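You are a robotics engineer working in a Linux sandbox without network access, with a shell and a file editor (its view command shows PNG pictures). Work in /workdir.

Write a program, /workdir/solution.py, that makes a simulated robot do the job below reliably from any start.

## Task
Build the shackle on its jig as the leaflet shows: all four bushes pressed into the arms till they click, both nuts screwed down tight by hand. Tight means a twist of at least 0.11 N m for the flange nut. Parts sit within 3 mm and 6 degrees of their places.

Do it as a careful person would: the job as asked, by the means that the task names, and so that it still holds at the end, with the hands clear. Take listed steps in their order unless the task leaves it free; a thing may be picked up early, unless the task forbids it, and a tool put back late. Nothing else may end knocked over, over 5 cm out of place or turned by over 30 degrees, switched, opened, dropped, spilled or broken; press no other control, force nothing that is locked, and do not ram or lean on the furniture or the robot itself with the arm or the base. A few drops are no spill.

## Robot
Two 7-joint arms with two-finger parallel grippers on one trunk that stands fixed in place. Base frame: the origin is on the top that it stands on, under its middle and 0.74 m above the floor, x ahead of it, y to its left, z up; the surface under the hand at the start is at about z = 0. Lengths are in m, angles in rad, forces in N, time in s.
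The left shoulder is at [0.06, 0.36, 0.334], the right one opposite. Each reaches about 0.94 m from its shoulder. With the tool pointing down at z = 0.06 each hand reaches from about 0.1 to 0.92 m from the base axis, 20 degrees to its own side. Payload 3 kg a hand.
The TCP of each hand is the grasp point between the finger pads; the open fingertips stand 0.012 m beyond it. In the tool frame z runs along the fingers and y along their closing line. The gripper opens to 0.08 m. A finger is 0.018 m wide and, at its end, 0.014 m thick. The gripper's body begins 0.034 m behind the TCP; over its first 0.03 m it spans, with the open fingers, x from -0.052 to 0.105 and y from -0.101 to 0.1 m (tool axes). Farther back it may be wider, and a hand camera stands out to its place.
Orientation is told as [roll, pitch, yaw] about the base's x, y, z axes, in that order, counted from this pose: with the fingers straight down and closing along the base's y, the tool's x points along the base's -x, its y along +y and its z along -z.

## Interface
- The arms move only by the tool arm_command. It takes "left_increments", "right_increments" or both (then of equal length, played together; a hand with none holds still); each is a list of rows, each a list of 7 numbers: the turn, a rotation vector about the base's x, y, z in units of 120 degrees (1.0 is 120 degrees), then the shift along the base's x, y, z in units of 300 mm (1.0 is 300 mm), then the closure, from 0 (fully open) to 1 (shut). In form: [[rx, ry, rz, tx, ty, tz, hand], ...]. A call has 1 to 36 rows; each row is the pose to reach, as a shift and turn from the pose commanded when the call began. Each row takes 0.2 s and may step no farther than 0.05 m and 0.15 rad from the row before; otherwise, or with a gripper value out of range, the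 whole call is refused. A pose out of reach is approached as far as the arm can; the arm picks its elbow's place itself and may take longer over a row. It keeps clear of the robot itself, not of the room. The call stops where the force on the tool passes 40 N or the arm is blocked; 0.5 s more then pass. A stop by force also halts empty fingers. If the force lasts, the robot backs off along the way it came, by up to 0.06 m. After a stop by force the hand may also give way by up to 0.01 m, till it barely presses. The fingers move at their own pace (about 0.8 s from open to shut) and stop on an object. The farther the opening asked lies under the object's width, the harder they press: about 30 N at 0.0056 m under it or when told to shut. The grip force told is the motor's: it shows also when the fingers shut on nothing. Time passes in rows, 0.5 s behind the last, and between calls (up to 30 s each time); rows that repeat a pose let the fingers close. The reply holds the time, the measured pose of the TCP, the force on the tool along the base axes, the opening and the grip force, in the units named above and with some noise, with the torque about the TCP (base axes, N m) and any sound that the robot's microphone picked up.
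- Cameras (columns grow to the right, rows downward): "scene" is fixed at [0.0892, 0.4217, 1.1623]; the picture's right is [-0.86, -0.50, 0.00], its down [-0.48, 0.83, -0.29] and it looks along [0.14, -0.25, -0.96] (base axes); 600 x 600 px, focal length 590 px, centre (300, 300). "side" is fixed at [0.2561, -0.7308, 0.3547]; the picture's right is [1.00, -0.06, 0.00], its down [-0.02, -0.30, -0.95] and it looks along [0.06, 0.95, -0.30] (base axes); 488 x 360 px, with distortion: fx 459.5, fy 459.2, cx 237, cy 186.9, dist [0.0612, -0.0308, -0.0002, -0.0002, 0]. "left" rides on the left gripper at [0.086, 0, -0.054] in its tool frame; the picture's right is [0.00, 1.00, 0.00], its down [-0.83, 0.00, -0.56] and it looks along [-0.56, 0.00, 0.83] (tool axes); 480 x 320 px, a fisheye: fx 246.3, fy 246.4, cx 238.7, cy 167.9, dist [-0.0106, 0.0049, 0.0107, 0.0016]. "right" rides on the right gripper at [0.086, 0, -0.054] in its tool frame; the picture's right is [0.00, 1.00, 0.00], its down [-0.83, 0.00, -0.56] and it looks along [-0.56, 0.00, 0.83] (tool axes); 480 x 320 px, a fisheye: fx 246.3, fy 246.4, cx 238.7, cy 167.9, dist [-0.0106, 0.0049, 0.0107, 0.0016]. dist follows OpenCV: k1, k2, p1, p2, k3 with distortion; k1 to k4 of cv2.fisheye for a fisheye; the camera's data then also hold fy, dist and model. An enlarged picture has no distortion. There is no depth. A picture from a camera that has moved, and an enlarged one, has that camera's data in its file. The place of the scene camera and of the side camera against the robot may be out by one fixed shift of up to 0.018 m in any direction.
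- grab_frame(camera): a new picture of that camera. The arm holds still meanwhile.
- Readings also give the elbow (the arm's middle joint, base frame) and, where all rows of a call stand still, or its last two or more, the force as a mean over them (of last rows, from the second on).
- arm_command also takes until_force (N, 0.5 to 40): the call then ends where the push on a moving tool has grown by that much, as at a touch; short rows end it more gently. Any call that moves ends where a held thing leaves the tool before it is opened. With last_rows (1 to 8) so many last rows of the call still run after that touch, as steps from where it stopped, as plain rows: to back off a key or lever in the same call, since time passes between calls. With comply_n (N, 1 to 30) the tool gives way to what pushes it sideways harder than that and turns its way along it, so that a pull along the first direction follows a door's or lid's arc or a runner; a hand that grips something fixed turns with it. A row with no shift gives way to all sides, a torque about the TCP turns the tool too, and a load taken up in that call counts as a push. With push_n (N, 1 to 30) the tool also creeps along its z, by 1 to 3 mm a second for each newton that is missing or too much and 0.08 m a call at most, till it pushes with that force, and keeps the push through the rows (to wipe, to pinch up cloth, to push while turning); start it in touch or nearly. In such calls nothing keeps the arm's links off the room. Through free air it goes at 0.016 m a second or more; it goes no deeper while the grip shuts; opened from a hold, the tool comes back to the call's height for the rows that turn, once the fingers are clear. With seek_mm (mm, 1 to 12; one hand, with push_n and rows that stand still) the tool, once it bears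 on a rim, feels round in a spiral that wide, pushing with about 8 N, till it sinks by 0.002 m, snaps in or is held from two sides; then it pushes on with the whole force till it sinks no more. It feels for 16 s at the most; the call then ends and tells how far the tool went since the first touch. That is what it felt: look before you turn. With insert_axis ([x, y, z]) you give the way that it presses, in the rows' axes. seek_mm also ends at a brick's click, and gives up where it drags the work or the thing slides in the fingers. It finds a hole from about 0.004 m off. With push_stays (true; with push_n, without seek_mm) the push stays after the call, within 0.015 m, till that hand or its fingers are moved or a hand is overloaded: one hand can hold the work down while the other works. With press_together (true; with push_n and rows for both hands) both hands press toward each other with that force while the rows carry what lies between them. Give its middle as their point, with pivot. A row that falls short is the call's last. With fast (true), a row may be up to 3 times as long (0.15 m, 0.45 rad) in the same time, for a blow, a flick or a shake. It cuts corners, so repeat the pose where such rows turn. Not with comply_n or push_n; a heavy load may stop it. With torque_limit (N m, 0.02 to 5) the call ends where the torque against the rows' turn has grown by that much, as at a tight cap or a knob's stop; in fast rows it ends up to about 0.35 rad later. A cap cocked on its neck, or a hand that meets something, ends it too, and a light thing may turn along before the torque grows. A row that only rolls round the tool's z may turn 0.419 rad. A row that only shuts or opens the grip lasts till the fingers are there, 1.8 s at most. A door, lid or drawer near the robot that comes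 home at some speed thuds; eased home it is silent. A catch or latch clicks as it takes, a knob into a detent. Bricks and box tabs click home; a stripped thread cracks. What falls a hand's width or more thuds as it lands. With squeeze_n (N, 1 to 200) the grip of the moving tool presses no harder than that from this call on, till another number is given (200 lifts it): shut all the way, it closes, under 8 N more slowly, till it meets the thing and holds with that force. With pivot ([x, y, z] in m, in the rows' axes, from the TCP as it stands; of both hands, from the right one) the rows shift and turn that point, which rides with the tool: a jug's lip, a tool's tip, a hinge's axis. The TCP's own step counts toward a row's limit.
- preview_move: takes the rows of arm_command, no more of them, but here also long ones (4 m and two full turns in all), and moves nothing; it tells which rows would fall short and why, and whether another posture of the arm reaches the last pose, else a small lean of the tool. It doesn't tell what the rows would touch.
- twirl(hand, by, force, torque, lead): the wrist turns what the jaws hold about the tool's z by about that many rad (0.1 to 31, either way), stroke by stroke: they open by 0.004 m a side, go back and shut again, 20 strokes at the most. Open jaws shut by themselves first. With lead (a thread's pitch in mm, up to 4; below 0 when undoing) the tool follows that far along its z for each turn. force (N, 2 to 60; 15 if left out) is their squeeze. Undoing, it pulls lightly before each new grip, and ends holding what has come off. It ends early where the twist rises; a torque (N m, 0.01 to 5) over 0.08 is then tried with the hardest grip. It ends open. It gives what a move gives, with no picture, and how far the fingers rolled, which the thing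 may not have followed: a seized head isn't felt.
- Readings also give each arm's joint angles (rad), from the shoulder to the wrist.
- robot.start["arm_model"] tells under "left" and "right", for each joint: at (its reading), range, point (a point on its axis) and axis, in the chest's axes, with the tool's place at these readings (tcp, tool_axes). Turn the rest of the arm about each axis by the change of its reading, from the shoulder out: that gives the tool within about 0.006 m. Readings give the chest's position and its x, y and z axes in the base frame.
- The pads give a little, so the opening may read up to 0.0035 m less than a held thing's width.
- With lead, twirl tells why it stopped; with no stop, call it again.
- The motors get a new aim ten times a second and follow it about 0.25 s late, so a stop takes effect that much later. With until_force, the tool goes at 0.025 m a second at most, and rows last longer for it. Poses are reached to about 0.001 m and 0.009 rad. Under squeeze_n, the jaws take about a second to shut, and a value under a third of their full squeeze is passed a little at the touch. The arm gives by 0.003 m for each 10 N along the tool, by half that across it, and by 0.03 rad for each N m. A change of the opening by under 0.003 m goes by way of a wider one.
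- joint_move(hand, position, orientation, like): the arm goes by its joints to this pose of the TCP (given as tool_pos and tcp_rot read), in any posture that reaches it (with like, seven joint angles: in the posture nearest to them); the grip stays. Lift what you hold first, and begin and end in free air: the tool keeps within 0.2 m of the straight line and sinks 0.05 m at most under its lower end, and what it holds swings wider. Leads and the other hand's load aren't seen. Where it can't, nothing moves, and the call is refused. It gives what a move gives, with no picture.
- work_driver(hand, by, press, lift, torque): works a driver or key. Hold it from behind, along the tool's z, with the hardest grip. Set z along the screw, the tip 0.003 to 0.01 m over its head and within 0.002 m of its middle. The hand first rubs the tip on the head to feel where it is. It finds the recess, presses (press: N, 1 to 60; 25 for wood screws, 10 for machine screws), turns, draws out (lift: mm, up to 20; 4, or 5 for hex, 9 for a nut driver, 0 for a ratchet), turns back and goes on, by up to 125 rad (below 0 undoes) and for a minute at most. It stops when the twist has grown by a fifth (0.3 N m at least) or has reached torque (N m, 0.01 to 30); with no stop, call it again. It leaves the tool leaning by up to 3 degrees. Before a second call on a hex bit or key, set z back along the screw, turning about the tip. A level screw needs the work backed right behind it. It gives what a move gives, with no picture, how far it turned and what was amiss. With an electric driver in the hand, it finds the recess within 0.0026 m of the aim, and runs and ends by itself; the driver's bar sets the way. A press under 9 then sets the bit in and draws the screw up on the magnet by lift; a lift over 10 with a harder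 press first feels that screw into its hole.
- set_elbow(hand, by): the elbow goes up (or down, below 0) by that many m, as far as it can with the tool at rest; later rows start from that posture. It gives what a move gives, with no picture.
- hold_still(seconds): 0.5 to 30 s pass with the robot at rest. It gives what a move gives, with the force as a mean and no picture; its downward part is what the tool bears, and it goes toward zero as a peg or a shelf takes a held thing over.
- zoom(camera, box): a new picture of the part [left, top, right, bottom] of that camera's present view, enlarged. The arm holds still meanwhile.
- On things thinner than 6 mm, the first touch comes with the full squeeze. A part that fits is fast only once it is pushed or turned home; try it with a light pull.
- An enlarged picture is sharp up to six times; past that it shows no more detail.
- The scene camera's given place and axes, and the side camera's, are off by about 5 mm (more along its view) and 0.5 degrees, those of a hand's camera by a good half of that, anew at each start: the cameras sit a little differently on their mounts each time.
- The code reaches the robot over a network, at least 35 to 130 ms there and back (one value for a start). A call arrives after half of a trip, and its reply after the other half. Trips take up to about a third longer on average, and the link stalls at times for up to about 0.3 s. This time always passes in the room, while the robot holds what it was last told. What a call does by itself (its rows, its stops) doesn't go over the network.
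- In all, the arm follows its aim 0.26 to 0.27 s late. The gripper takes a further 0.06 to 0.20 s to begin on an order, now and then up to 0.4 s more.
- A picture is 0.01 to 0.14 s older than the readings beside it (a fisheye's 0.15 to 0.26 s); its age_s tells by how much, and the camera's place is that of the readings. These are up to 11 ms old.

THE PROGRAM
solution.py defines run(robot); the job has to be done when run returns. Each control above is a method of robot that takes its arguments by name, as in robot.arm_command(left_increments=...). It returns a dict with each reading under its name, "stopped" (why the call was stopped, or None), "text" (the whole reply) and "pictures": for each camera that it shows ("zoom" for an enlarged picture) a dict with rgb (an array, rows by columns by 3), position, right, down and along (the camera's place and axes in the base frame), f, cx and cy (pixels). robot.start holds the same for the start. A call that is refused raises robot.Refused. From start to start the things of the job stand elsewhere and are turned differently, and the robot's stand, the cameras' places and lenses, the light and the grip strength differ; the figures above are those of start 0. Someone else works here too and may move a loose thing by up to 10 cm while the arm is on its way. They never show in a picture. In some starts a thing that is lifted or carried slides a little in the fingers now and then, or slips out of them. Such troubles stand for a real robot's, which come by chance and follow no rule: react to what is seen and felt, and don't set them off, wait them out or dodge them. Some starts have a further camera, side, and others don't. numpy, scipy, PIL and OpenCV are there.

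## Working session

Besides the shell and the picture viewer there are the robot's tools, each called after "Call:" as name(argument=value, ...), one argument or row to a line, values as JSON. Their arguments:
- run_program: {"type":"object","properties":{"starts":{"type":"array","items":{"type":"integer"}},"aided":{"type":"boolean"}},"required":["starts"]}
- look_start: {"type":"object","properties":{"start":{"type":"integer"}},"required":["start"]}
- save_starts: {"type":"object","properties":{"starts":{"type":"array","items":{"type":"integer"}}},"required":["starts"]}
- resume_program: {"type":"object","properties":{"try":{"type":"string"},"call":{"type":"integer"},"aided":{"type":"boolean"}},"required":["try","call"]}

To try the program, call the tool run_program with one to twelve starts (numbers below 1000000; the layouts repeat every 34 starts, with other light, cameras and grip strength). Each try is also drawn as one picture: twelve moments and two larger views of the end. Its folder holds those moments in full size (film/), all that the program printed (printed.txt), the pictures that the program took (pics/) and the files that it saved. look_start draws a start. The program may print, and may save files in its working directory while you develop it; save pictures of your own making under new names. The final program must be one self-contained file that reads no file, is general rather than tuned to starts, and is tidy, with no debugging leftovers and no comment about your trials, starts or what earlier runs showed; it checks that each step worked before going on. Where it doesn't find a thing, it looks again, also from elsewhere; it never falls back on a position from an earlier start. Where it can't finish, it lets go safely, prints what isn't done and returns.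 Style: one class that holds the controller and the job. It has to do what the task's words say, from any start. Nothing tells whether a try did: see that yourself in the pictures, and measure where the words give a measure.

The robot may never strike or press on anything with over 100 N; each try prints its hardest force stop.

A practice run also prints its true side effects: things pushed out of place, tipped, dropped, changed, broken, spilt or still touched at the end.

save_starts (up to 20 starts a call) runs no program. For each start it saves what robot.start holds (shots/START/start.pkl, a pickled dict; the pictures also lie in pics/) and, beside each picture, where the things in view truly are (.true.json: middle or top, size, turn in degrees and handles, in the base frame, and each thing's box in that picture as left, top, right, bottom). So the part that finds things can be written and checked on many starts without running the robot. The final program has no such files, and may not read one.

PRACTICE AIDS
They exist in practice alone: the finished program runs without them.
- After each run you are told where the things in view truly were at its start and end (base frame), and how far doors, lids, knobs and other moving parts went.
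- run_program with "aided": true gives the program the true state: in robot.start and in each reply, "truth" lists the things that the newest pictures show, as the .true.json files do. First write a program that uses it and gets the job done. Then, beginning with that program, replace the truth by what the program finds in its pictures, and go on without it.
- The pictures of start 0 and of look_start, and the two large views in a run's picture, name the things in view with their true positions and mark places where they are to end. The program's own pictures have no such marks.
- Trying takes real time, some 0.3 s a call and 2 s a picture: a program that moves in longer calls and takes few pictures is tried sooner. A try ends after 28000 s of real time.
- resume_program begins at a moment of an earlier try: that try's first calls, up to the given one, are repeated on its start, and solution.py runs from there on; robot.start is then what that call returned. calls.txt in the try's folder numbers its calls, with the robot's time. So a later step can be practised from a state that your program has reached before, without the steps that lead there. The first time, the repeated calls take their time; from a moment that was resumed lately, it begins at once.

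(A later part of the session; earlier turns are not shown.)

Call:
run_program(
  starts=[4,5,6,7,11,19,22,23,27,30],
)

```text
start 4: the program ran to its end; ended at 1164 s after 484 calls; force stops 0; side effects: none; picture: runs/030_start4/film.png
truly, at the start (base frame, m): shackle arm middle [0.423, 0.361, 0.027], turned -77.0 degrees; shackle arm middle [0.371, -0.203, 0.027], turned -91.0 degrees; shackle bolt middle [0.316, 0.08, 0.058], turned 115.0 degrees; shackle bolt middle [0.224, -0.038, 0.046], turned 28.0 degrees; twin spacer middle [0.335, -0.079, 0.019], turned -14.0 degrees; flanged bush middle [0.284, 0.388, 0.022], turned -153.0 degrees; flanged bush middle [0.24, 0.333, 0.022], turned -83.0 degrees; flanged bush middle [0.169, -0.238, 0.01], turned -75.0 degrees; flanged bush middle [0.342, -0.353, 0.01], turned -95.0 degrees; flange nut middle [0.18, 0.235, 0.007], turned 48.0 degrees; flange nut middle [0.206, -0.172, 0.019], turned -20.0 degrees; leaflet middle [0.58, -0.053, 0.133], turned -87.0 degrees; bolt kit board middle [0.353, 0.345, 0.01], turned -77.0 degrees; spacer kit board middle [0.299, -0.201, 0.01], turned -91.0 degrees
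truly, at the end (base frame, m): shackle arm middle [0.3, 0.05, 0.075], turned -90.0 degrees; shackle arm middle [0.3, 0.05, 0.031], turned -90.0 degrees; shackle bolt middle [0.3, -0.005, 0.058], turned 84.0 degrees; shackle bolt middle [0.3, 0.105, 0.058], turned 24.0 degrees; twin spacer middle [0.3, 0.05, 0.057], turned -90.0 degrees; flanged bush middle [0.3, 0.105, 0.08], turned 145.0 degrees; flanged bush middle [0.3, -0.005, 0.08], turned -114.0 degrees; flanged bush middle [0.3, 0.105, 0.036], turned -127.0 degrees; flanged bush middle [0.3, -0.005, 0.036], turned 22.0 degrees; flange nut middle [0.3, 0.105, 0.097], turned 143.0 degrees; flange nut middle [0.3, -0.005, 0.097], turned 23.0 degrees
The shackle is built.
1163.5 211 313 MB

start 5: the program ran to its end; ended at 1174 s after 489 calls; force stops 0; side effects: none; picture: runs/030_start5/film.png
truly, at the start (base frame, m): shackle arm middle [0.422, 0.277, 0.027], turned -85.0 degrees; shackle arm middle [0.427, -0.228, 0.027], turned -76.0 degrees; shackle bolt middle [0.316, 0.187, 0.058], turned -178.0 degrees; shackle bolt middle [0.439, -0.07, 0.046], turned -2.0 degrees; twin spacer middle [0.313, -0.432, 0.011], turned -117.0 degrees; flanged bush middle [0.218, 0.318, 0.01], turned 102.0 degrees; flanged bush middle [0.16, 0.247, 0.01], turned -132.0 degrees; flanged bush middle [0.36, -0.236, 0.022], turned 18.0 degrees; flanged bush middle [0.416, -0.373, 0.01], turned 73.0 degrees; flange nut middle [0.269, 0.062, 0.019], turned -173.0 degrees; flange nut middle [0.245, -0.228, 0.019], turned 29.0 degrees; leaflet middle [0.612, 0.115, 0.133], turned -90.0 degrees; spacer kit board middle [0.357, -0.246, 0.01], turned -76.0 degrees; bolt kit board middle [0.35, 0.271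, 0.01], turned -85.0 degrees
truly, at the end (base frame, m): shackle arm middle [0.3, 0.0, 0.075], turned -90.0 degrees; shackle arm middle [0.299, 0.0, 0.031], turned -90.0 degrees; shackle bolt middle [0.3, -0.055, 0.058], turned 24.0 degrees; shackle bolt middle [0.3, 0.055, 0.058], turned -156.0 degrees; twin spacer middle [0.3, 0.0, 0.057], turned -90.0 degrees; flanged bush middle [0.3, -0.055, 0.08], turned 130.0 degrees; flanged bush middle [0.3, 0.055, 0.08], turned -128.0 degrees; flanged bush middle [0.299, -0.055, 0.036], turned 55.0 degrees; flanged bush middle [0.3, 0.055, 0.036], turned -48.0 degrees; flange nut middle [0.3, 0.055, 0.097], turned -156.0 degrees; flange nut middle [0.3, -0.055, 0.097], turned -155.0 degrees
The shackle is built.
1173.7 181 313 MB

start 6: the program ran to its end; ended at 1590 s after 646 calls; force stops 0; side effects: none; picture: runs/030_start6/film.png
truly, at the start (base frame, m): shackle arm middle [0.444, 0.134, 0.027], turned -95.0 degrees; shackle arm middle [0.349, -0.371, 0.027], turned -73.0 degrees; shackle bolt middle [0.157, -0.076, 0.046], turned -118.0 degrees; shackle bolt middle [0.346, 0.318, 0.01], turned 149.0 degrees; twin spacer middle [0.389, -0.141, 0.018], turned -47.0 degrees; flanged bush middle [0.207, 0.311, 0.01], turned -93.0 degrees; flanged bush middle [0.2, 0.153, 0.01], turned 85.0 degrees; flanged bush middle [0.238, -0.425, 0.022], turned -7.0 degrees; flanged bush middle [0.23, -0.587, 0.01], turned 96.0 degrees; flange nut middle [0.116, 0.068, 0.007], turned 166.0 degrees; flange nut middle [0.251, -0.364, 0.019], turned -120.0 degrees; leaflet middle [0.625, -0.125, 0.133], turned -88.0 degrees; spacer kit board middle [0.281, -0.392, 0.01], turned -73.0 degrees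; bolt kit board middle [0.372, 0.141, 0.01], turned -95.0 degrees
truly, at the end (base frame, m): shackle arm middle [0.3, -0.1, 0.075], turned -90.0 degrees; shackle arm middle [0.3, -0.1, 0.031], turned -90.0 degrees; shackle bolt middle [0.3, -0.155, 0.058], turned 24.0 degrees; shackle bolt middle [0.3, -0.045, 0.058], turned -36.0 degrees; twin spacer middle [0.3, -0.1, 0.057], turned -91.0 degrees; flanged bush middle [0.299, -0.155, 0.036], turned 172.0 degrees; flanged bush middle [0.299, -0.155, 0.08], turned -87.0 degrees; flanged bush middle [0.3, -0.045, 0.036], turned 92.0 degrees; flanged bush middle [0.3, -0.045, 0.08], turned 54.0 degrees; flange nut middle [0.3, -0.155, 0.097], turned -98.0 degrees; flange nut middle [0.3, -0.045, 0.097], turned -157.0 degrees
Trying again: the spacer is not where it was.
The shackle is built.
1590.4 352 314 MB

start 7: the program ran to its end; ended at 2001 s after 1333 calls; force stops 0; side effects: none; picture: runs/030_start7/film.png
truly, at the start (base frame, m): shackle arm middle [0.435, 0.369, 0.027], turned -91.0 degrees; shackle arm middle [0.397, -0.16, 0.027], turned -90.0 degrees; shackle bolt middle [0.257, 0.22, 0.046], turned -97.0 degrees; shackle bolt middle [0.36, 0.544, 0.01], turned 3.0 degrees; twin spacer middle [0.461, -0.074, 0.011], turned 102.0 degrees; flanged bush middle [0.25, 0.523, 0.01], turned 156.0 degrees; flanged bush middle [0.291, 0.382, 0.022], turned -91.0 degrees; flanged bush middle [0.178, -0.17, 0.01], turned 114.0 degrees; flanged bush middle [0.22, -0.224, 0.022], turned -132.0 degrees; flange nut middle [0.239, 0.358, 0.013], turned 151.0 degrees; flange nut middle [0.286, 0.011, 0.019], turned -79.0 degrees; leaflet middle [0.634, 0.08, 0.133], turned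 -91.0 degrees; bolt kit board middle [0.363, 0.37, 0.01], turned -91.0 degrees; spacer kit board middle [0.325, -0.16, 0.01], turned -90.0 degrees
truly, at the end (base frame, m): shackle arm middle [0.301, 0.1, 0.031], turned 90.0 degrees; shackle arm middle [0.5, -0.389, 0.007], turned -180.0 degrees; shackle bolt middle [0.3, 0.045, 0.058], turned -150.0 degrees; shackle bolt middle [0.3, 0.155, 0.058], turned 149.0 degrees; twin spacer middle [0.461, -0.074, 0.011], turned 102.0 degrees; flanged bush middle [0.25, 0.523, 0.01], turned 156.0 degrees; flanged bush middle [0.301, 0.155, 0.036], turned -166.0 degrees; flanged bush middle [0.301, 0.045, 0.036], turned 121.0 degrees; flanged bush middle [0.22, -0.224, 0.022], turned -132.0 degrees; flange nut middle [0.239, 0.358, 0.013], turned 152.0 degrees; flange nut middle [0.47, 0.06, 0.007], turned 45.0 degrees; leaflet middle [0.634, 0.08, 0.133], turned -91.0 degrees; spacer kit board middle [0.325, -0.16, 0.01], turned -90.0 degrees; bolt kit board middle [0.363, 0.37, 0.01], turned -91.0 degrees
Trying again: the spacer cannot be brought to the jig.
Trying again: the nut has slipped out of the fingers.
Trying again: the nut is not where it was.
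Trying again: the spacer cannot be brought to the jig.
Trying again: the spacer cannot be brought to the jig.
Trying again: the spacer cannot be brought to the jig.
CRASH
1995.0 567 310 MB

start 11: the program ran to its end; ended at 1226 s after 504 calls; force stops 0; side effects: none; picture: runs/030_start11/film.png
truly, at the start (base frame, m): shackle arm middle [0.445, 0.357, 0.027], turned -89.0 degrees; shackle arm middle [0.366, -0.167, 0.027], turned -70.0 degrees; shackle bolt middle [0.185, 0.241, 0.046], turned 51.0 degrees; shackle bolt middle [0.379, 0.368, 0.058], turned 119.0 degrees; twin spacer middle [0.388, 0.116, 0.018], turned -146.0 degrees; flanged bush middle [0.318, 0.41, 0.022], turned 0.0 degrees; flanged bush middle [0.23, 0.381, 0.014], turned 92.0 degrees; flanged bush middle [0.255, -0.168, 0.022], turned -37.0 degrees; flanged bush middle [0.27, -0.258, 0.022], turned 109.0 degrees; flange nut middle [0.277, 0.312, 0.019], turned -116.0 degrees; flange nut middle [0.148, 0.13, 0.007], turned -26.0 degrees; leaflet middle [0.614, -0.016, 0.133], turned -93.0 degrees; bolt kit board middle [0.373, 0.356, 0.01], turned -89.0 degrees
truly, at the end (base frame, m): shackle arm middle [0.3, 0.1, 0.075], turned -90.0 degrees; shackle arm middle [0.3, 0.1, 0.031], turned -90.0 degrees; shackle bolt middle [0.3, 0.045, 0.058], turned 144.0 degrees; shackle bolt middle [0.3, 0.155, 0.058], turned 24.0 degrees; twin spacer middle [0.3, 0.1, 0.057], turned 89.0 degrees; flanged bush middle [0.3, 0.045, 0.036], turned -56.0 degrees; flanged bush middle [0.301, 0.155, 0.08], turned 23.0 degrees; flanged bush middle [0.301, 0.155, 0.036], turned 172.0 degrees; flanged bush middle [0.3, 0.045, 0.08], turned 136.0 degrees; flange nut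 middle [0.3, 0.045, 0.097], turned -35.0 degrees; flange nut middle [0.3, 0.155, 0.097], turned -36.0 degrees
The shackle is built.
1225.5 191 314 MB

start 19: the program ran to its end; ended at 1172 s after 791 calls; force stops 0; side effects: none; picture: runs/030_start19/film.png
truly, at the start (base frame, m): shackle arm middle [0.391, 0.347, 0.027], turned -79.0 degrees; shackle arm middle [0.409, -0.169, 0.027], turned -76.0 degrees; shackle bolt middle [0.319, 0.497, 0.046], turned 55.0 degrees; shackle bolt middle [0.31, 0.098, 0.058], turned 55.0 degrees; twin spacer middle [0.429, 0.089, 0.011], turned 16.0 degrees; flanged bush middle [0.189, 0.339, 0.014], turned -66.0 degrees; flanged bush middle [0.246, 0.297, 0.022], turned 158.0 degrees; flanged bush middle [0.268, -0.187, 0.022], turned -70.0 degrees; flanged bush middle [0.189, -0.285, 0.01], turned 18.0 degrees; flange nut middle [0.194, 0.166, 0.007], turned 65.0 degrees; flange nut middle [0.191, 0.11, 0.007], turned 164.0 degrees; leaflet middle [0.633, 0.134, 0.133], turned -95.0 degrees; spacer kit board middle [0.339, -0.187, 0.01], turned -76.0 degrees; bolt kit board middle [0.321, 0.333, 0.01], turned -79.0 degrees
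truly, at the end (base frame, m): shackle arm middle [0.3, 0.1, 0.075], turned -90.0 degrees; shackle arm middle [0.3, 0.1, 0.031], turned -90.0 degrees; shackle bolt middle [0.3, 0.155, 0.058], turned -31.0 degrees; shackle bolt middle [0.3, 0.045, 0.058], turned 30.0 degrees; twin spacer middle [0.3, 0.1, 0.057], turned 90.0 degrees; flanged bush middle [0.189, 0.339, 0.014], turned -66.0 degrees; flanged bush middle [0.3, 0.045, 0.036], turned 162.0 degrees; flanged bush middle [0.3, 0.155, 0.036], turned -68.0 degrees; flanged bush middle [0.3, 0.045, 0.08], turned -165.0 degrees; flange nut middle [0.194, 0.166, 0.007], turned 65.0 degrees; flange nut middle [0.191, 0.11, 0.007], turned 164.0 degrees
Trying again: the bush is not where it was.
Trying again: no hand can get at the bush.
Trying again: the bush is not where it was.
Trying again: no hand can get at the bush.
Trying again: no hand can get at the bush.
Trying again: no hand can get at the bush.
Trying again: no hand can get at the bush.
Trying again: no hand can get at the bush.
Given up, as no hand can get at the bush. Not built in: bush, nut, nut
1172.3 364 313 MB

start 22: the program ran to its end; ended at 2025 s after 625 calls; force stops 0; side effects: none; picture: runs/030_start22/film.png
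truly, at the start (base frame, m): shackle arm middle [0.416, 0.09, 0.027], turned -84.0 degrees; shackle arm middle [0.418, -0.434, 0.027], turned -78.0 degrees; shackle bolt middle [0.48, -0.101, 0.046], turned 13.0 degrees; shackle bolt middle [0.402, -0.089, 0.046], turned -149.0 degrees; twin spacer middle [0.313, -0.514, 0.023], turned 23.0 degrees; flanged bush middle [0.164, 0.134, 0.01], turned -17.0 degrees; flanged bush middle [0.175, 0.073, 0.01], turned -93.0 degrees; flanged bush middle [0.171, -0.483, 0.01], turned -157.0 degrees; flanged bush middle [0.168, -0.584, 0.01], turned 110.0 degrees; flange nut middle [0.1, 0.001, 0.007], turned 15.0 degrees; flange nut middle [0.357, -0.382, 0.019], turned -172.0 degrees; spacer kit board middle [0.348, -0.449, 0.01], turned -78.0 degrees; bolt kit board middle [0.344, 0.083, 0.01], turned -84.0 degrees; leaflet middle [0.622, -0.332, 0.133], turned -87.0 degrees
truly, at the end (base frame, m): shackle arm middle [0.3, -0.2, 0.075], turned -90.0 degrees; shackle arm middle [0.3, -0.2, 0.031], turned 90.0 degrees; shackle bolt middle [0.3, -0.145, 0.058], turned -84.0 degrees; shackle bolt middle [0.3, -0.255, 0.058], turned -35.0 degrees; twin spacer middle [0.3, -0.2, 0.057], turned -90.0 degrees; flanged bush middle [0.3, -0.145, 0.036], turned 91.0 degrees; flanged bush middle [0.3, -0.255, 0.08], turned -124.0 degrees; flanged bush middle [0.3, -0.255, 0.036], turned -97.0 degrees; flanged bush middle [0.3, -0.145, 0.08], turned -164.0 degrees; flange nut middle [0.3, -0.145, 0.099], turned 125.0 degrees; flange nut middle [0.3, -0.255, 0.097], turned -36.0 degrees; leaflet middle [0.622, -0.332, 0.133], turned -87.0 degrees; bolt kit board middle [0.344, 0.083, 0.01], turned -84.0 degrees; spacer kit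 board middle [0.348, -0.449, 0.01], turned -78.0 degrees
Trying again: the nut has not come tight.
Trying again: the nut is not where it was.
CRASH
1998.6 298 313 MB

start 23: the program ran to its end; ended at 1162 s after 487 calls; force stops 0; side effects: none; picture: runs/030_start23/film.png
truly, at the start (base frame, m): shackle arm middle [0.444, 0.168, 0.027], turned -91.0 degrees; shackle arm middle [0.426, -0.38, 0.027], turned -97.0 degrees; shackle bolt middle [0.176, -0.107, 0.01], turned -53.0 degrees; shackle bolt middle [0.296, -0.114, 0.058], turned 59.0 degrees; twin spacer middle [0.227, -0.293, 0.018], turned 149.0 degrees; flanged bush middle [0.343, 0.204, 0.022], turned -92.0 degrees; flanged bush middle [0.154, 0.177, 0.01], turned -27.0 degrees; flanged bush middle [0.32, -0.348, 0.022], turned 63.0 degrees; flanged bush middle [0.351, -0.419, 0.022], turned -63.0 degrees; flange nut middle [0.275, 0.079, 0.019], turned 102.0 degrees; flange nut middle [0.17, -0.149, 0.007], turned 135.0 degrees; spacer kit board middle [0.355, -0.371, 0.01], turned -97.0 degrees; leaflet middle [0.626, -0.208, 0.133], turned -98.0 degrees; bolt kit board middle [0.372, 0.17, 0.01], turned -91.0 degrees
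truly, at the end (base frame, m): shackle arm middle [0.3, -0.1, 0.075], turned -90.0 degrees; shackle arm middle [0.3, -0.1, 0.031], turned 90.0 degrees; shackle bolt middle [0.3, -0.045, 0.058], turned -36.0 degrees; shackle bolt middle [0.3, -0.155, 0.058], turned -156.0 degrees; twin spacer middle [0.3, -0.099, 0.057], turned -90.0 degrees; flanged bush middle [0.3, -0.155, 0.08], turned -154.0 degrees; flanged bush middle [0.3, -0.045, 0.08], turned -144.0 degrees; flanged bush middle [0.3, -0.155, 0.036], turned 127.0 degrees; flanged bush middle [0.3, -0.045, 0.036], turned -6.0 degrees; flange nut middle [0.3, -0.045, 0.097], turned 23.0 degrees; flange nut middle [0.3, -0.155, 0.097], turned 142.0 degrees
The shackle is built.
1162.2 183 310 MB

start 27: the program ran to its end; ended at 1452 s after 933 calls; force stops 0; side effects: none; picture: runs/030_start27/film.png
truly, at the start (base frame, m): shackle arm middle [0.425, 0.135, 0.027], turned -88.0 degrees; shackle arm middle [0.404, -0.345, 0.027], turned -87.0 degrees; shackle bolt middle [0.228, 0.038, 0.046], turned 101.0 degrees; shackle bolt middle [0.174, -0.15, 0.046], turned 91.0 degrees; twin spacer middle [0.356, -0.499, 0.012], turned 170.0 degrees; flanged bush middle [0.266, 0.172, 0.022], turned -14.0 degrees; flanged bush middle [0.164, 0.125, 0.01], turned 81.0 degrees; flanged bush middle [0.174, -0.373, 0.01], turned -11.0 degrees; flanged bush middle [0.219, -0.526, 0.01], turned -20.0 degrees; flange nut middle [0.348, 0.035, 0.019], turned -137.0 degrees; flange nut middle [0.088, -0.166, 0.007], turned -118.0 degrees; leaflet middle [0.647, -0.189, 0.133], turned -92.0 degrees; spacer kit board middle [0.332, -0.348, 0.01], turned -87.0 degrees
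truly, at the end (base frame, m): shackle arm middle [0.3, -0.1, 0.031], turned -90.0 degrees; shackle arm middle [0.3, -0.1, 0.075], turned -90.0 degrees; shackle bolt middle [0.3, -0.045, 0.058], turned 91.0 degrees; shackle bolt middle [0.3, -0.155, 0.058], turned 30.0 degrees; twin spacer middle [0.3, -0.101, 0.057], turned 90.0 degrees; flanged bush middle [0.3, -0.155, 0.036], turned -17.0 degrees; flanged bush middle [0.301, -0.045, 0.036], turned -66.0 degrees; flanged bush middle [0.174, -0.373, 0.01], turned -11.0 degrees; flanged bush middle [0.3, -0.155, 0.08], turned 39.0 degrees; flange nut middle [0.348, 0.035, 0.019], turned -137.0 degrees; flange nut middle [0.088, -0.166, 0.007], turned -118.0 degrees
Trying again: no hand can get at the spacer.
Trying again: no hand can get at the spacer.
Trying again: no hand can get at the spacer.
Trying again: no hand can get at the spacer.
Trying again: no hand can get at the bush.
Trying again: no hand can get at the bush.
Trying again: no hand can get at the bush.
Trying again: no hand can get at the bush.
Trying again: no hand can get at the bush.
Trying again: no hand can get at the bush.
Trying again: no hand can get at the bush.
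Given up, as no hand can get at the bush. Not built in: bush, nut, nut
1452.1 438 310 MB

start 30: the program ran to its end; ended at 936 s after 514 calls; force stops 0; side effects: none; picture: runs/030_start30/film.png
truly, at the start (base frame, m): shackle arm middle [0.419, 0.258, 0.027], turned -83.0 degrees; shackle arm middle [0.43, -0.272, 0.027], turned -100.0 degrees; shackle bolt middle [0.237, 0.421, 0.01], turned 50.0 degrees; shackle bolt middle [0.186, 0.191, 0.046], turned 134.0 degrees; twin spacer middle [0.162, -0.027, 0.011], turned -84.0 degrees; flanged bush middle [0.245, 0.309, 0.022], turned 46.0 degrees; flanged bush middle [0.219, 0.254, 0.01], turned -64.0 degrees; flanged bush middle [0.342, -0.277, 0.022], turned -112.0 degrees; flanged bush middle [0.18, -0.297, 0.01], turned 174.0 degrees; flange nut middle [0.096, 0.021, 0.007], turned 78.0 degrees; flange nut middle [0.39, -0.226, 0.019], turned 112.0 degrees; leaflet middle [0.628, -0.053, 0.133], turned -93.0 degrees; bolt kit board middle [0.348, 0.249, 0.01], turned -83.0 degrees; spacer kit board middle [0.359, -0.259, 0.01], turned -100.0 degrees
truly, at the end (base frame, m): shackle arm middle [0.419, 0.258, 0.027], turned -83.0 degrees; shackle arm middle [0.43, -0.272, 0.027], turned -100.0 degrees; shackle bolt middle [0.237, 0.421, 0.01], turned 50.0 degrees; shackle bolt middle [0.3, -0.055, 0.058], turned 32.0 degrees; twin spacer middle [0.162, -0.027, 0.011], turned -84.0 degrees; flanged bush middle [0.44, -0.09, 0.01], turned -44.0 degrees; flanged bush middle [0.441, 0.09, 0.01], turned -19.0 degrees; flanged bush middle [0.342, -0.277, 0.022], turned -112.0 degrees; flanged bush middle [0.18, -0.297, 0.01], turned 174.0 degrees; flange nut middle [0.096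, 0.021, 0.007], turned 78.0 degrees; flange nut middle [0.39, -0.226, 0.019], turned 112.0 degrees
Trying again: no hand can get at the bolt.
Trying again: no hand can get at the bolt.
Trying again: no hand can get at the bolt.
Trying again: no hand can get at the bolt.
Trying again: no hand can get at the bolt.
Trying again: no hand can get at the bolt.
Trying again: no hand can get at the bolt.
Given up, as no hand can get at the bolt. Not built in: bolt, arm, bush, bush, spacer, arm, bush, bush, nut, nut
936.1 425 313 MB
```

```bash
cd /workdir; grep "twirl" runs/030_start22/texts.txt | cut -c1-220; grep -n -A16 "take nut" runs/030_start22/log.txt | grep -v "checkpoint\|plan_pick\|inspect" | tail -24 | cut -c1-120; for s in 4 5 6 11 23; do grep -h "^twirl\|^rim" runs/030_start$s/log.txt | cut -c1-40 | tr '\n' '|'; echo; done
```

```text
444 twirl {'hand': 'left', 'by': 25, 'force': 15, 'torque': 0.2, 'lead': 1.75} 932.5 left [ 299.7 -254.7  114. ] [0.6, 0.3, 0.3] 0.0296 fingers rolled: 16.581 ; strokes: 6
445 twirl {'hand': 'left', 'by': 25, 'force': 15, 'torque': 0.2, 'lead': 1.75} 992.0 left [ 299.9 -254.4  110.8] [0.3, 0.2, -0.2] 0.0296 fingers rolled: 15.708 ; strokes: 6
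446 twirl {'hand': 'left', 'by': 25, 'force': 15, 'torque': 0.2, 'lead': 1.75} 1053.1 left [ 299.8 -255.   109.9] [-0.4, -0.2, 0.9] 0.0298 fingers rolled: 6.44 ; strokes: 8 ; stopped: the twist at the wrist rose to the t
500 twirl {'hand': 'left', 'by': 25, 'force': 15, 'torque': 0.2, 'lead': 1.75} 1244.9 left [ 300.2 -144.9  114. ] [0.3, 0.1, 0.0] 0.0297 fingers rolled: 16.581 ; strokes: 6
501 twirl {'hand': 'left', 'by': 25, 'force': 15, 'torque': 0.2, 'lead': 1.75} 1305.2 left [ 299.4 -145.7  110.5] [-0.3, 0.2, -0.8] 0.0297 fingers rolled: 15.708 ; strokes: 6
502 twirl {'hand': 'left', 'by': 25, 'force': 15, 'torque': 0.2, 'lead': 1.75} 1348.0 left [ 299.5 -145.3  110. ] [0.0, -0.1, 0.1] 0.0302 fingers rolled: 5.411 ; strokes: 5 ; stopped: the twist at the wrist rose to the t
503 twirl {'hand': 'left', 'by': -6, 'force': 15, 'torque': 0.2, 'lead': -1.75} 1381.1 left [ 299.6 -144.4  111.5] [0.4, 0.3, 0.5] 0.0315 fingers rolled: -6.004 ; strokes: 4
504 twirl {'hand': 'left', 'by': 25, 'force': 15, 'torque': 0.2, 'lead': 1.75} 1415.9 left [ 300.1 -145.5  109.9] [-0.5, 0.5, 0.1] 0.0293 fingers rolled: 5.882 ; strokes: 5 ; stopped: the twist at the wrist rose to the t
505 twirl {'hand': 'left', 'by': -6, 'force': 15, 'torque': 0.2, 'lead': -1.75} 1459.9 left [ 299.7 -144.9  111.4] [-0.1, 0.4, -0.2] 0.0304 fingers rolled: -6.004 ; strokes: 5
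506 twirl {'hand': 'left', 'by': 25, 'force': 15, 'torque': 0.2, 'lead': 1.75} 1494.1 left [ 299.9 -145.1  110.1] [0.6, 0.3, 0.4] 0.0299 fingers rolled: 5.76 ; strokes: 5 ; stopped: the twist at the wrist rose to the tor
507 twirl {'hand': 'left', 'by': -6, 'force': 15, 'torque': 0.2, 'lead': -1.75} 1527.1 left [ 300.  -143.8  111.6] [0.1, 0.9, -1.1] 0.0315 fingers rolled: -6.004 ; strokes: 4
508 twirl {'hand': 'left', 'by': 25, 'force': 15, 'torque': 0.2, 'lead': 1.75} 1560.4 left [ 299.7 -144.4  109.7] [0.1, -0.8, 0.2] 0.0299 fingers rolled: 5.882 ; strokes: 5 ; stopped: the twist at the wrist rose to the t
509 twirl {'hand': 'left', 'by': -6, 'force': 15, 'torque': 0.2, 'lead': -1.75} 1604.3 left [ 299.9 -145.   111.1] [-0.7, 0.5, -0.4] 0.0307 fingers rolled: -6.004 ; strokes: 5
510 twirl {'hand': 'left', 'by': 25, 'force': 15, 'torque': 0.2, 'lead': 1.75} 1638.5 left [ 300. -145.  110.] [-0.4, -0.3, -0.2] 0.0298 fingers rolled: 5.76 ; strokes: 5 ; stopped: the twist at the wrist rose to the tor
511 twirl {'hand': 'left', 'by': -6, 'force': 15, 'torque': 0.2, 'lead': -1.75} 1671.2 left [ 300.2 -145.4  111.6] [0.0, 0.3, 0.4] 0.0305 fingers rolled: -6.004 ; strokes: 4
512 twirl {'hand': 'left', 'by': 25, 'force': 15, 'torque': 0.2, 'lead': 1.75} 1705.3 left [ 300.1 -144.7  110. ] [0.3, 0.2, 0.7] 0.0298 fingers rolled: 5.917 ; strokes: 5 ; stopped: the twist at the wrist rose to the to
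513 twirl {'hand': 'left', 'by': -6, 'force': 15, 'torque': 0.2, 'lead': -1.75} 1738.4 left [ 299.9 -144.8  111.4] [0.2, -0.6, -0.1] 0.0307 fingers rolled: -6.004 ; strokes: 4
514 twirl {'hand': 'left', 'by': 25, 'force': 15, 'torque': 0.2, 'lead': 1.75} 1772.9 left [ 300.7 -145.3  110. ] [0.3, 0.0, 0.0] 0.0301 fingers rolled: 5.882 ; strokes: 5 ; stopped: the twist at the wrist rose to the to
515 twirl {'hand': 'left', 'by': -6, 'force': 15, 'torque': 0.2, 'lead': -1.75} 1814.9 left [ 300.2 -144.9  111.8] [0.7, 0.8, 0.5] 0.0314 fingers rolled: -6.004 ; strokes: 4
516 twirl {'hand': 'left', 'by': 25, 'force': 15, 'torque': 0.2, 'lead': 1.75} 1848.2 left [ 299.8 -145.2  109.8] [1.5, 0.1, 0.6] 0.0298 fingers rolled: 5.917 ; strokes: 5 ; stopped: the twist at the wrist rose to the to
517 twirl {'hand': 'left', 'by': -6, 'force': 15, 'torque': 0.2, 'lead': -1.75} 1881.1 left [ 300.2 -144.7  111.4] [0.1, 0.1, 0.6] 0.0306 fingers rolled: -6.004 ; strokes: 4
144-peck [0 0 0] -2.3 [ 0.03 -0.6 ] [ 1.   1.4 -0.3]
145-down [ 0.03 -0.6  11.32] [ 1.   1.4 -0.3] False
146-#443 t873 c0.1 put_on 
148-twirl [-0.38 -0.13  6.82] 
149-twirl [-0.22  0.    3.62] 
150-twirl [0.29 0.5  2.72] the twist at the wrist rose to the torque asked for
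157:#461 t1125 c0.0 take nut True 18.5
158-#467 t1134 c0.5 check_grip [0.11 0.07 0.26] [-0.  -0.3 -0. ] clear0.63
159-#471 t1141 c1.9 put_down [422.3 282.3]
165:#486 t1160 c0.0 take nut True 18.4
167-#492 t1175 c0.6 check_grip [ 0.08  0.03 -0.04] [0.  0.4 0. ] clear0.52
168-rim 0.10938309102391486
169-peck [0 0 0] -2.4 [ 0.46 -0.78] [-0.4  0.6  1.1]
170-down [ 0.46 -0.78 11.21] [-0.4  0.6  1.1] False
171-#499 t1185 c0.1 put_on 
173-twirl [ 0.15 -0.18  7.41] 
174-twirl [-0.45 -0.9   3.91] 
175-twirl [ 0.03 -0.01  3.41] the twist at the wrist rose to the torque asked for
176-twirl [ 0.15 -0.05  3.31] the twist at the wrist rose to the torque asked for
177-twirl [0.58 0.27 3.52] the twist at the wrist rose to the torque asked for
178-twirl [-0.3   1.17  3.11] the twist at the wrist rose to the torque asked for
179-twirl [0.51 0.06 3.41] the twist at the wrist rose to the torque asked for
180-twirl [0.63 0.68 3.41] the twist at the wrist rose to the torque asked for
181-twirl [ 0.47 -0.06  3.41] the twist at the wrist rose to the torque asked for
rim -0.3248579873113471|twirl [ 0.41 -0.08  5.66] |twirl [-0.21  0.08  0.06] |twirl [ 0.88  0.03 -1.12] the twist at t|rim -0.0617594059391422|twirl [-0.15 -0.08  5.85] |twirl [-0.34  0.24  2.85] |twirl [ 0.27 -0.73  2.44] the twist at t|
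rim 0.1641647131218349|twirl [-2.04 -1.19  4.87] |twirl [-2.01 -0.62  0.68] |twirl [0.2  0.01 0.41] the twist at the |rim -0.274061121081715|twirl [ 0.15 -0.25  6.82] |twirl [0.4  0.05 2.63] |twirl [0.24 0.05 1.34] the twist at the |
rim -0.3259269802913849|twirl [-0.49  0.72  5.97] |twirl [-0.41  0.82  1.48] |twirl [-0.13  0.76  0.08] the twist at t|rim -0.050826986463007984|twirl [0.08 0.06 5.95] |twirl [ 0.08 -0.77  1.45] |twirl [ 0.09  0.21 -0.25] the twist at t|
rim 0.030935076429727815|twirl [-0.38 -0.21  5.63] |twirl [-0.42  0.75  1.04] |twirl [ 0.14 -0.14  0.73] the twist at t|rim 0.24663529333805911|twirl [-0.49  1.19  6.16] |twirl [-0.25  1.76  1.77] |twirl [-1.34 -1.57  0.76] the twist at t|
rim 0.24367588520232175|twirl [-0.43 -0.27  6.04] |twirl [-0.19  0.23  1.54] |twirl [0.18 0.34 0.65] the twist at the |rim 0.041335844259066334|twirl [-0.28  0.31  6.43] |twirl [-0.84  1.28  3.04] |twirl [ 0.27 -0.65  0.94] the twist at t|
```

```bash
cd /workdir && grep -v "^checkpoint\|inspect\|^peck\|^down\|check_grip" runs/030_start7/log.txt | sed -n '/press \[/,$p' | cut -c1-100 | sed -n '8,34p'; ls runs/030_start{7,19,27,30}/state* | sed 's/runs.030_start//;s/state//;s/.pkl//' | sort -t/ -k1,1n -k2,2n | tr '\n' ' '
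```

```text
#307 t494 c1.0 press ['heard: snap']
#307 plan_pick failed
#307 t494 c2.1 plan_pick right w22.1 tilt0 rel0 cost1.50
#314 t512 c1.5 plan_pick right w22.1 tilt0 rel0 cost0.65
#318 t518 c1.6 plan_pick right w22.1 tilt0 rel0 cost0.65
#326 t529 c0.0 take arm True 22.6
#335 t544 c1.9 put_down [ 509.2 -390.2]
#335 t544 c9.3 make_room 
#335 plan_pick failed
#335 t544 c2.8 plan_pick right w19 tilt0 rel0 cost1.01
#340 t555 c1.8 plan_pick right w19 tilt0 rel0 cost0.17
#345 t562 c2.2 plan_pick right w19 tilt0 rel0 cost0.16
#351 t571 c0.0 take nut True 18.3
#360 t583 c1.5 put_down [470.2  58.7]
#360 t583 c10.2 make_room 
#360 plan_pick failed
#360 t583 c3.0 plan_pick right w19 tilt0 rel0 cost0.11
#364 t591 c2.0 plan_pick right w19 tilt0 rel0 cost0.17
#369 t598 c2.1 plan_pick right w19 tilt0 rel0 cost0.17
#377 t609 c0.0 take nut True 18.7
#386 t621 c1.3 put_down [470.1  58.3]
#386 t621 c10.3 make_room 
#386 plan_pick failed
#386 t621 c2.4 plan_pick right w19 tilt0 rel0 cost0.13
#390 t628 c2.3 plan_pick right w19 tilt0 rel0 cost0.17
#395 t636 c2.1 plan_pick right w19 tilt0 rel0 cost0.17
#403 t646 c0.0 take nut True 18.3
7/104 7/150 7/171 7/190 7/206 7/221 7/234 7/251 7/270 7/289 7/307 19/95 19/109 19/128 19/141 19/160 19/176 19/188 19/207 19/224 19/245 19/266 19/280 19/292 19/312 19/324 19/413 19/435 27/97 27/110 27/125 27/141 27/160 27/177 27/189 27/202 27/221 27/236 27/255 27/525 27/539 27/554 27/566 27/581 27/598 30/92 30/107 30/127 
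```

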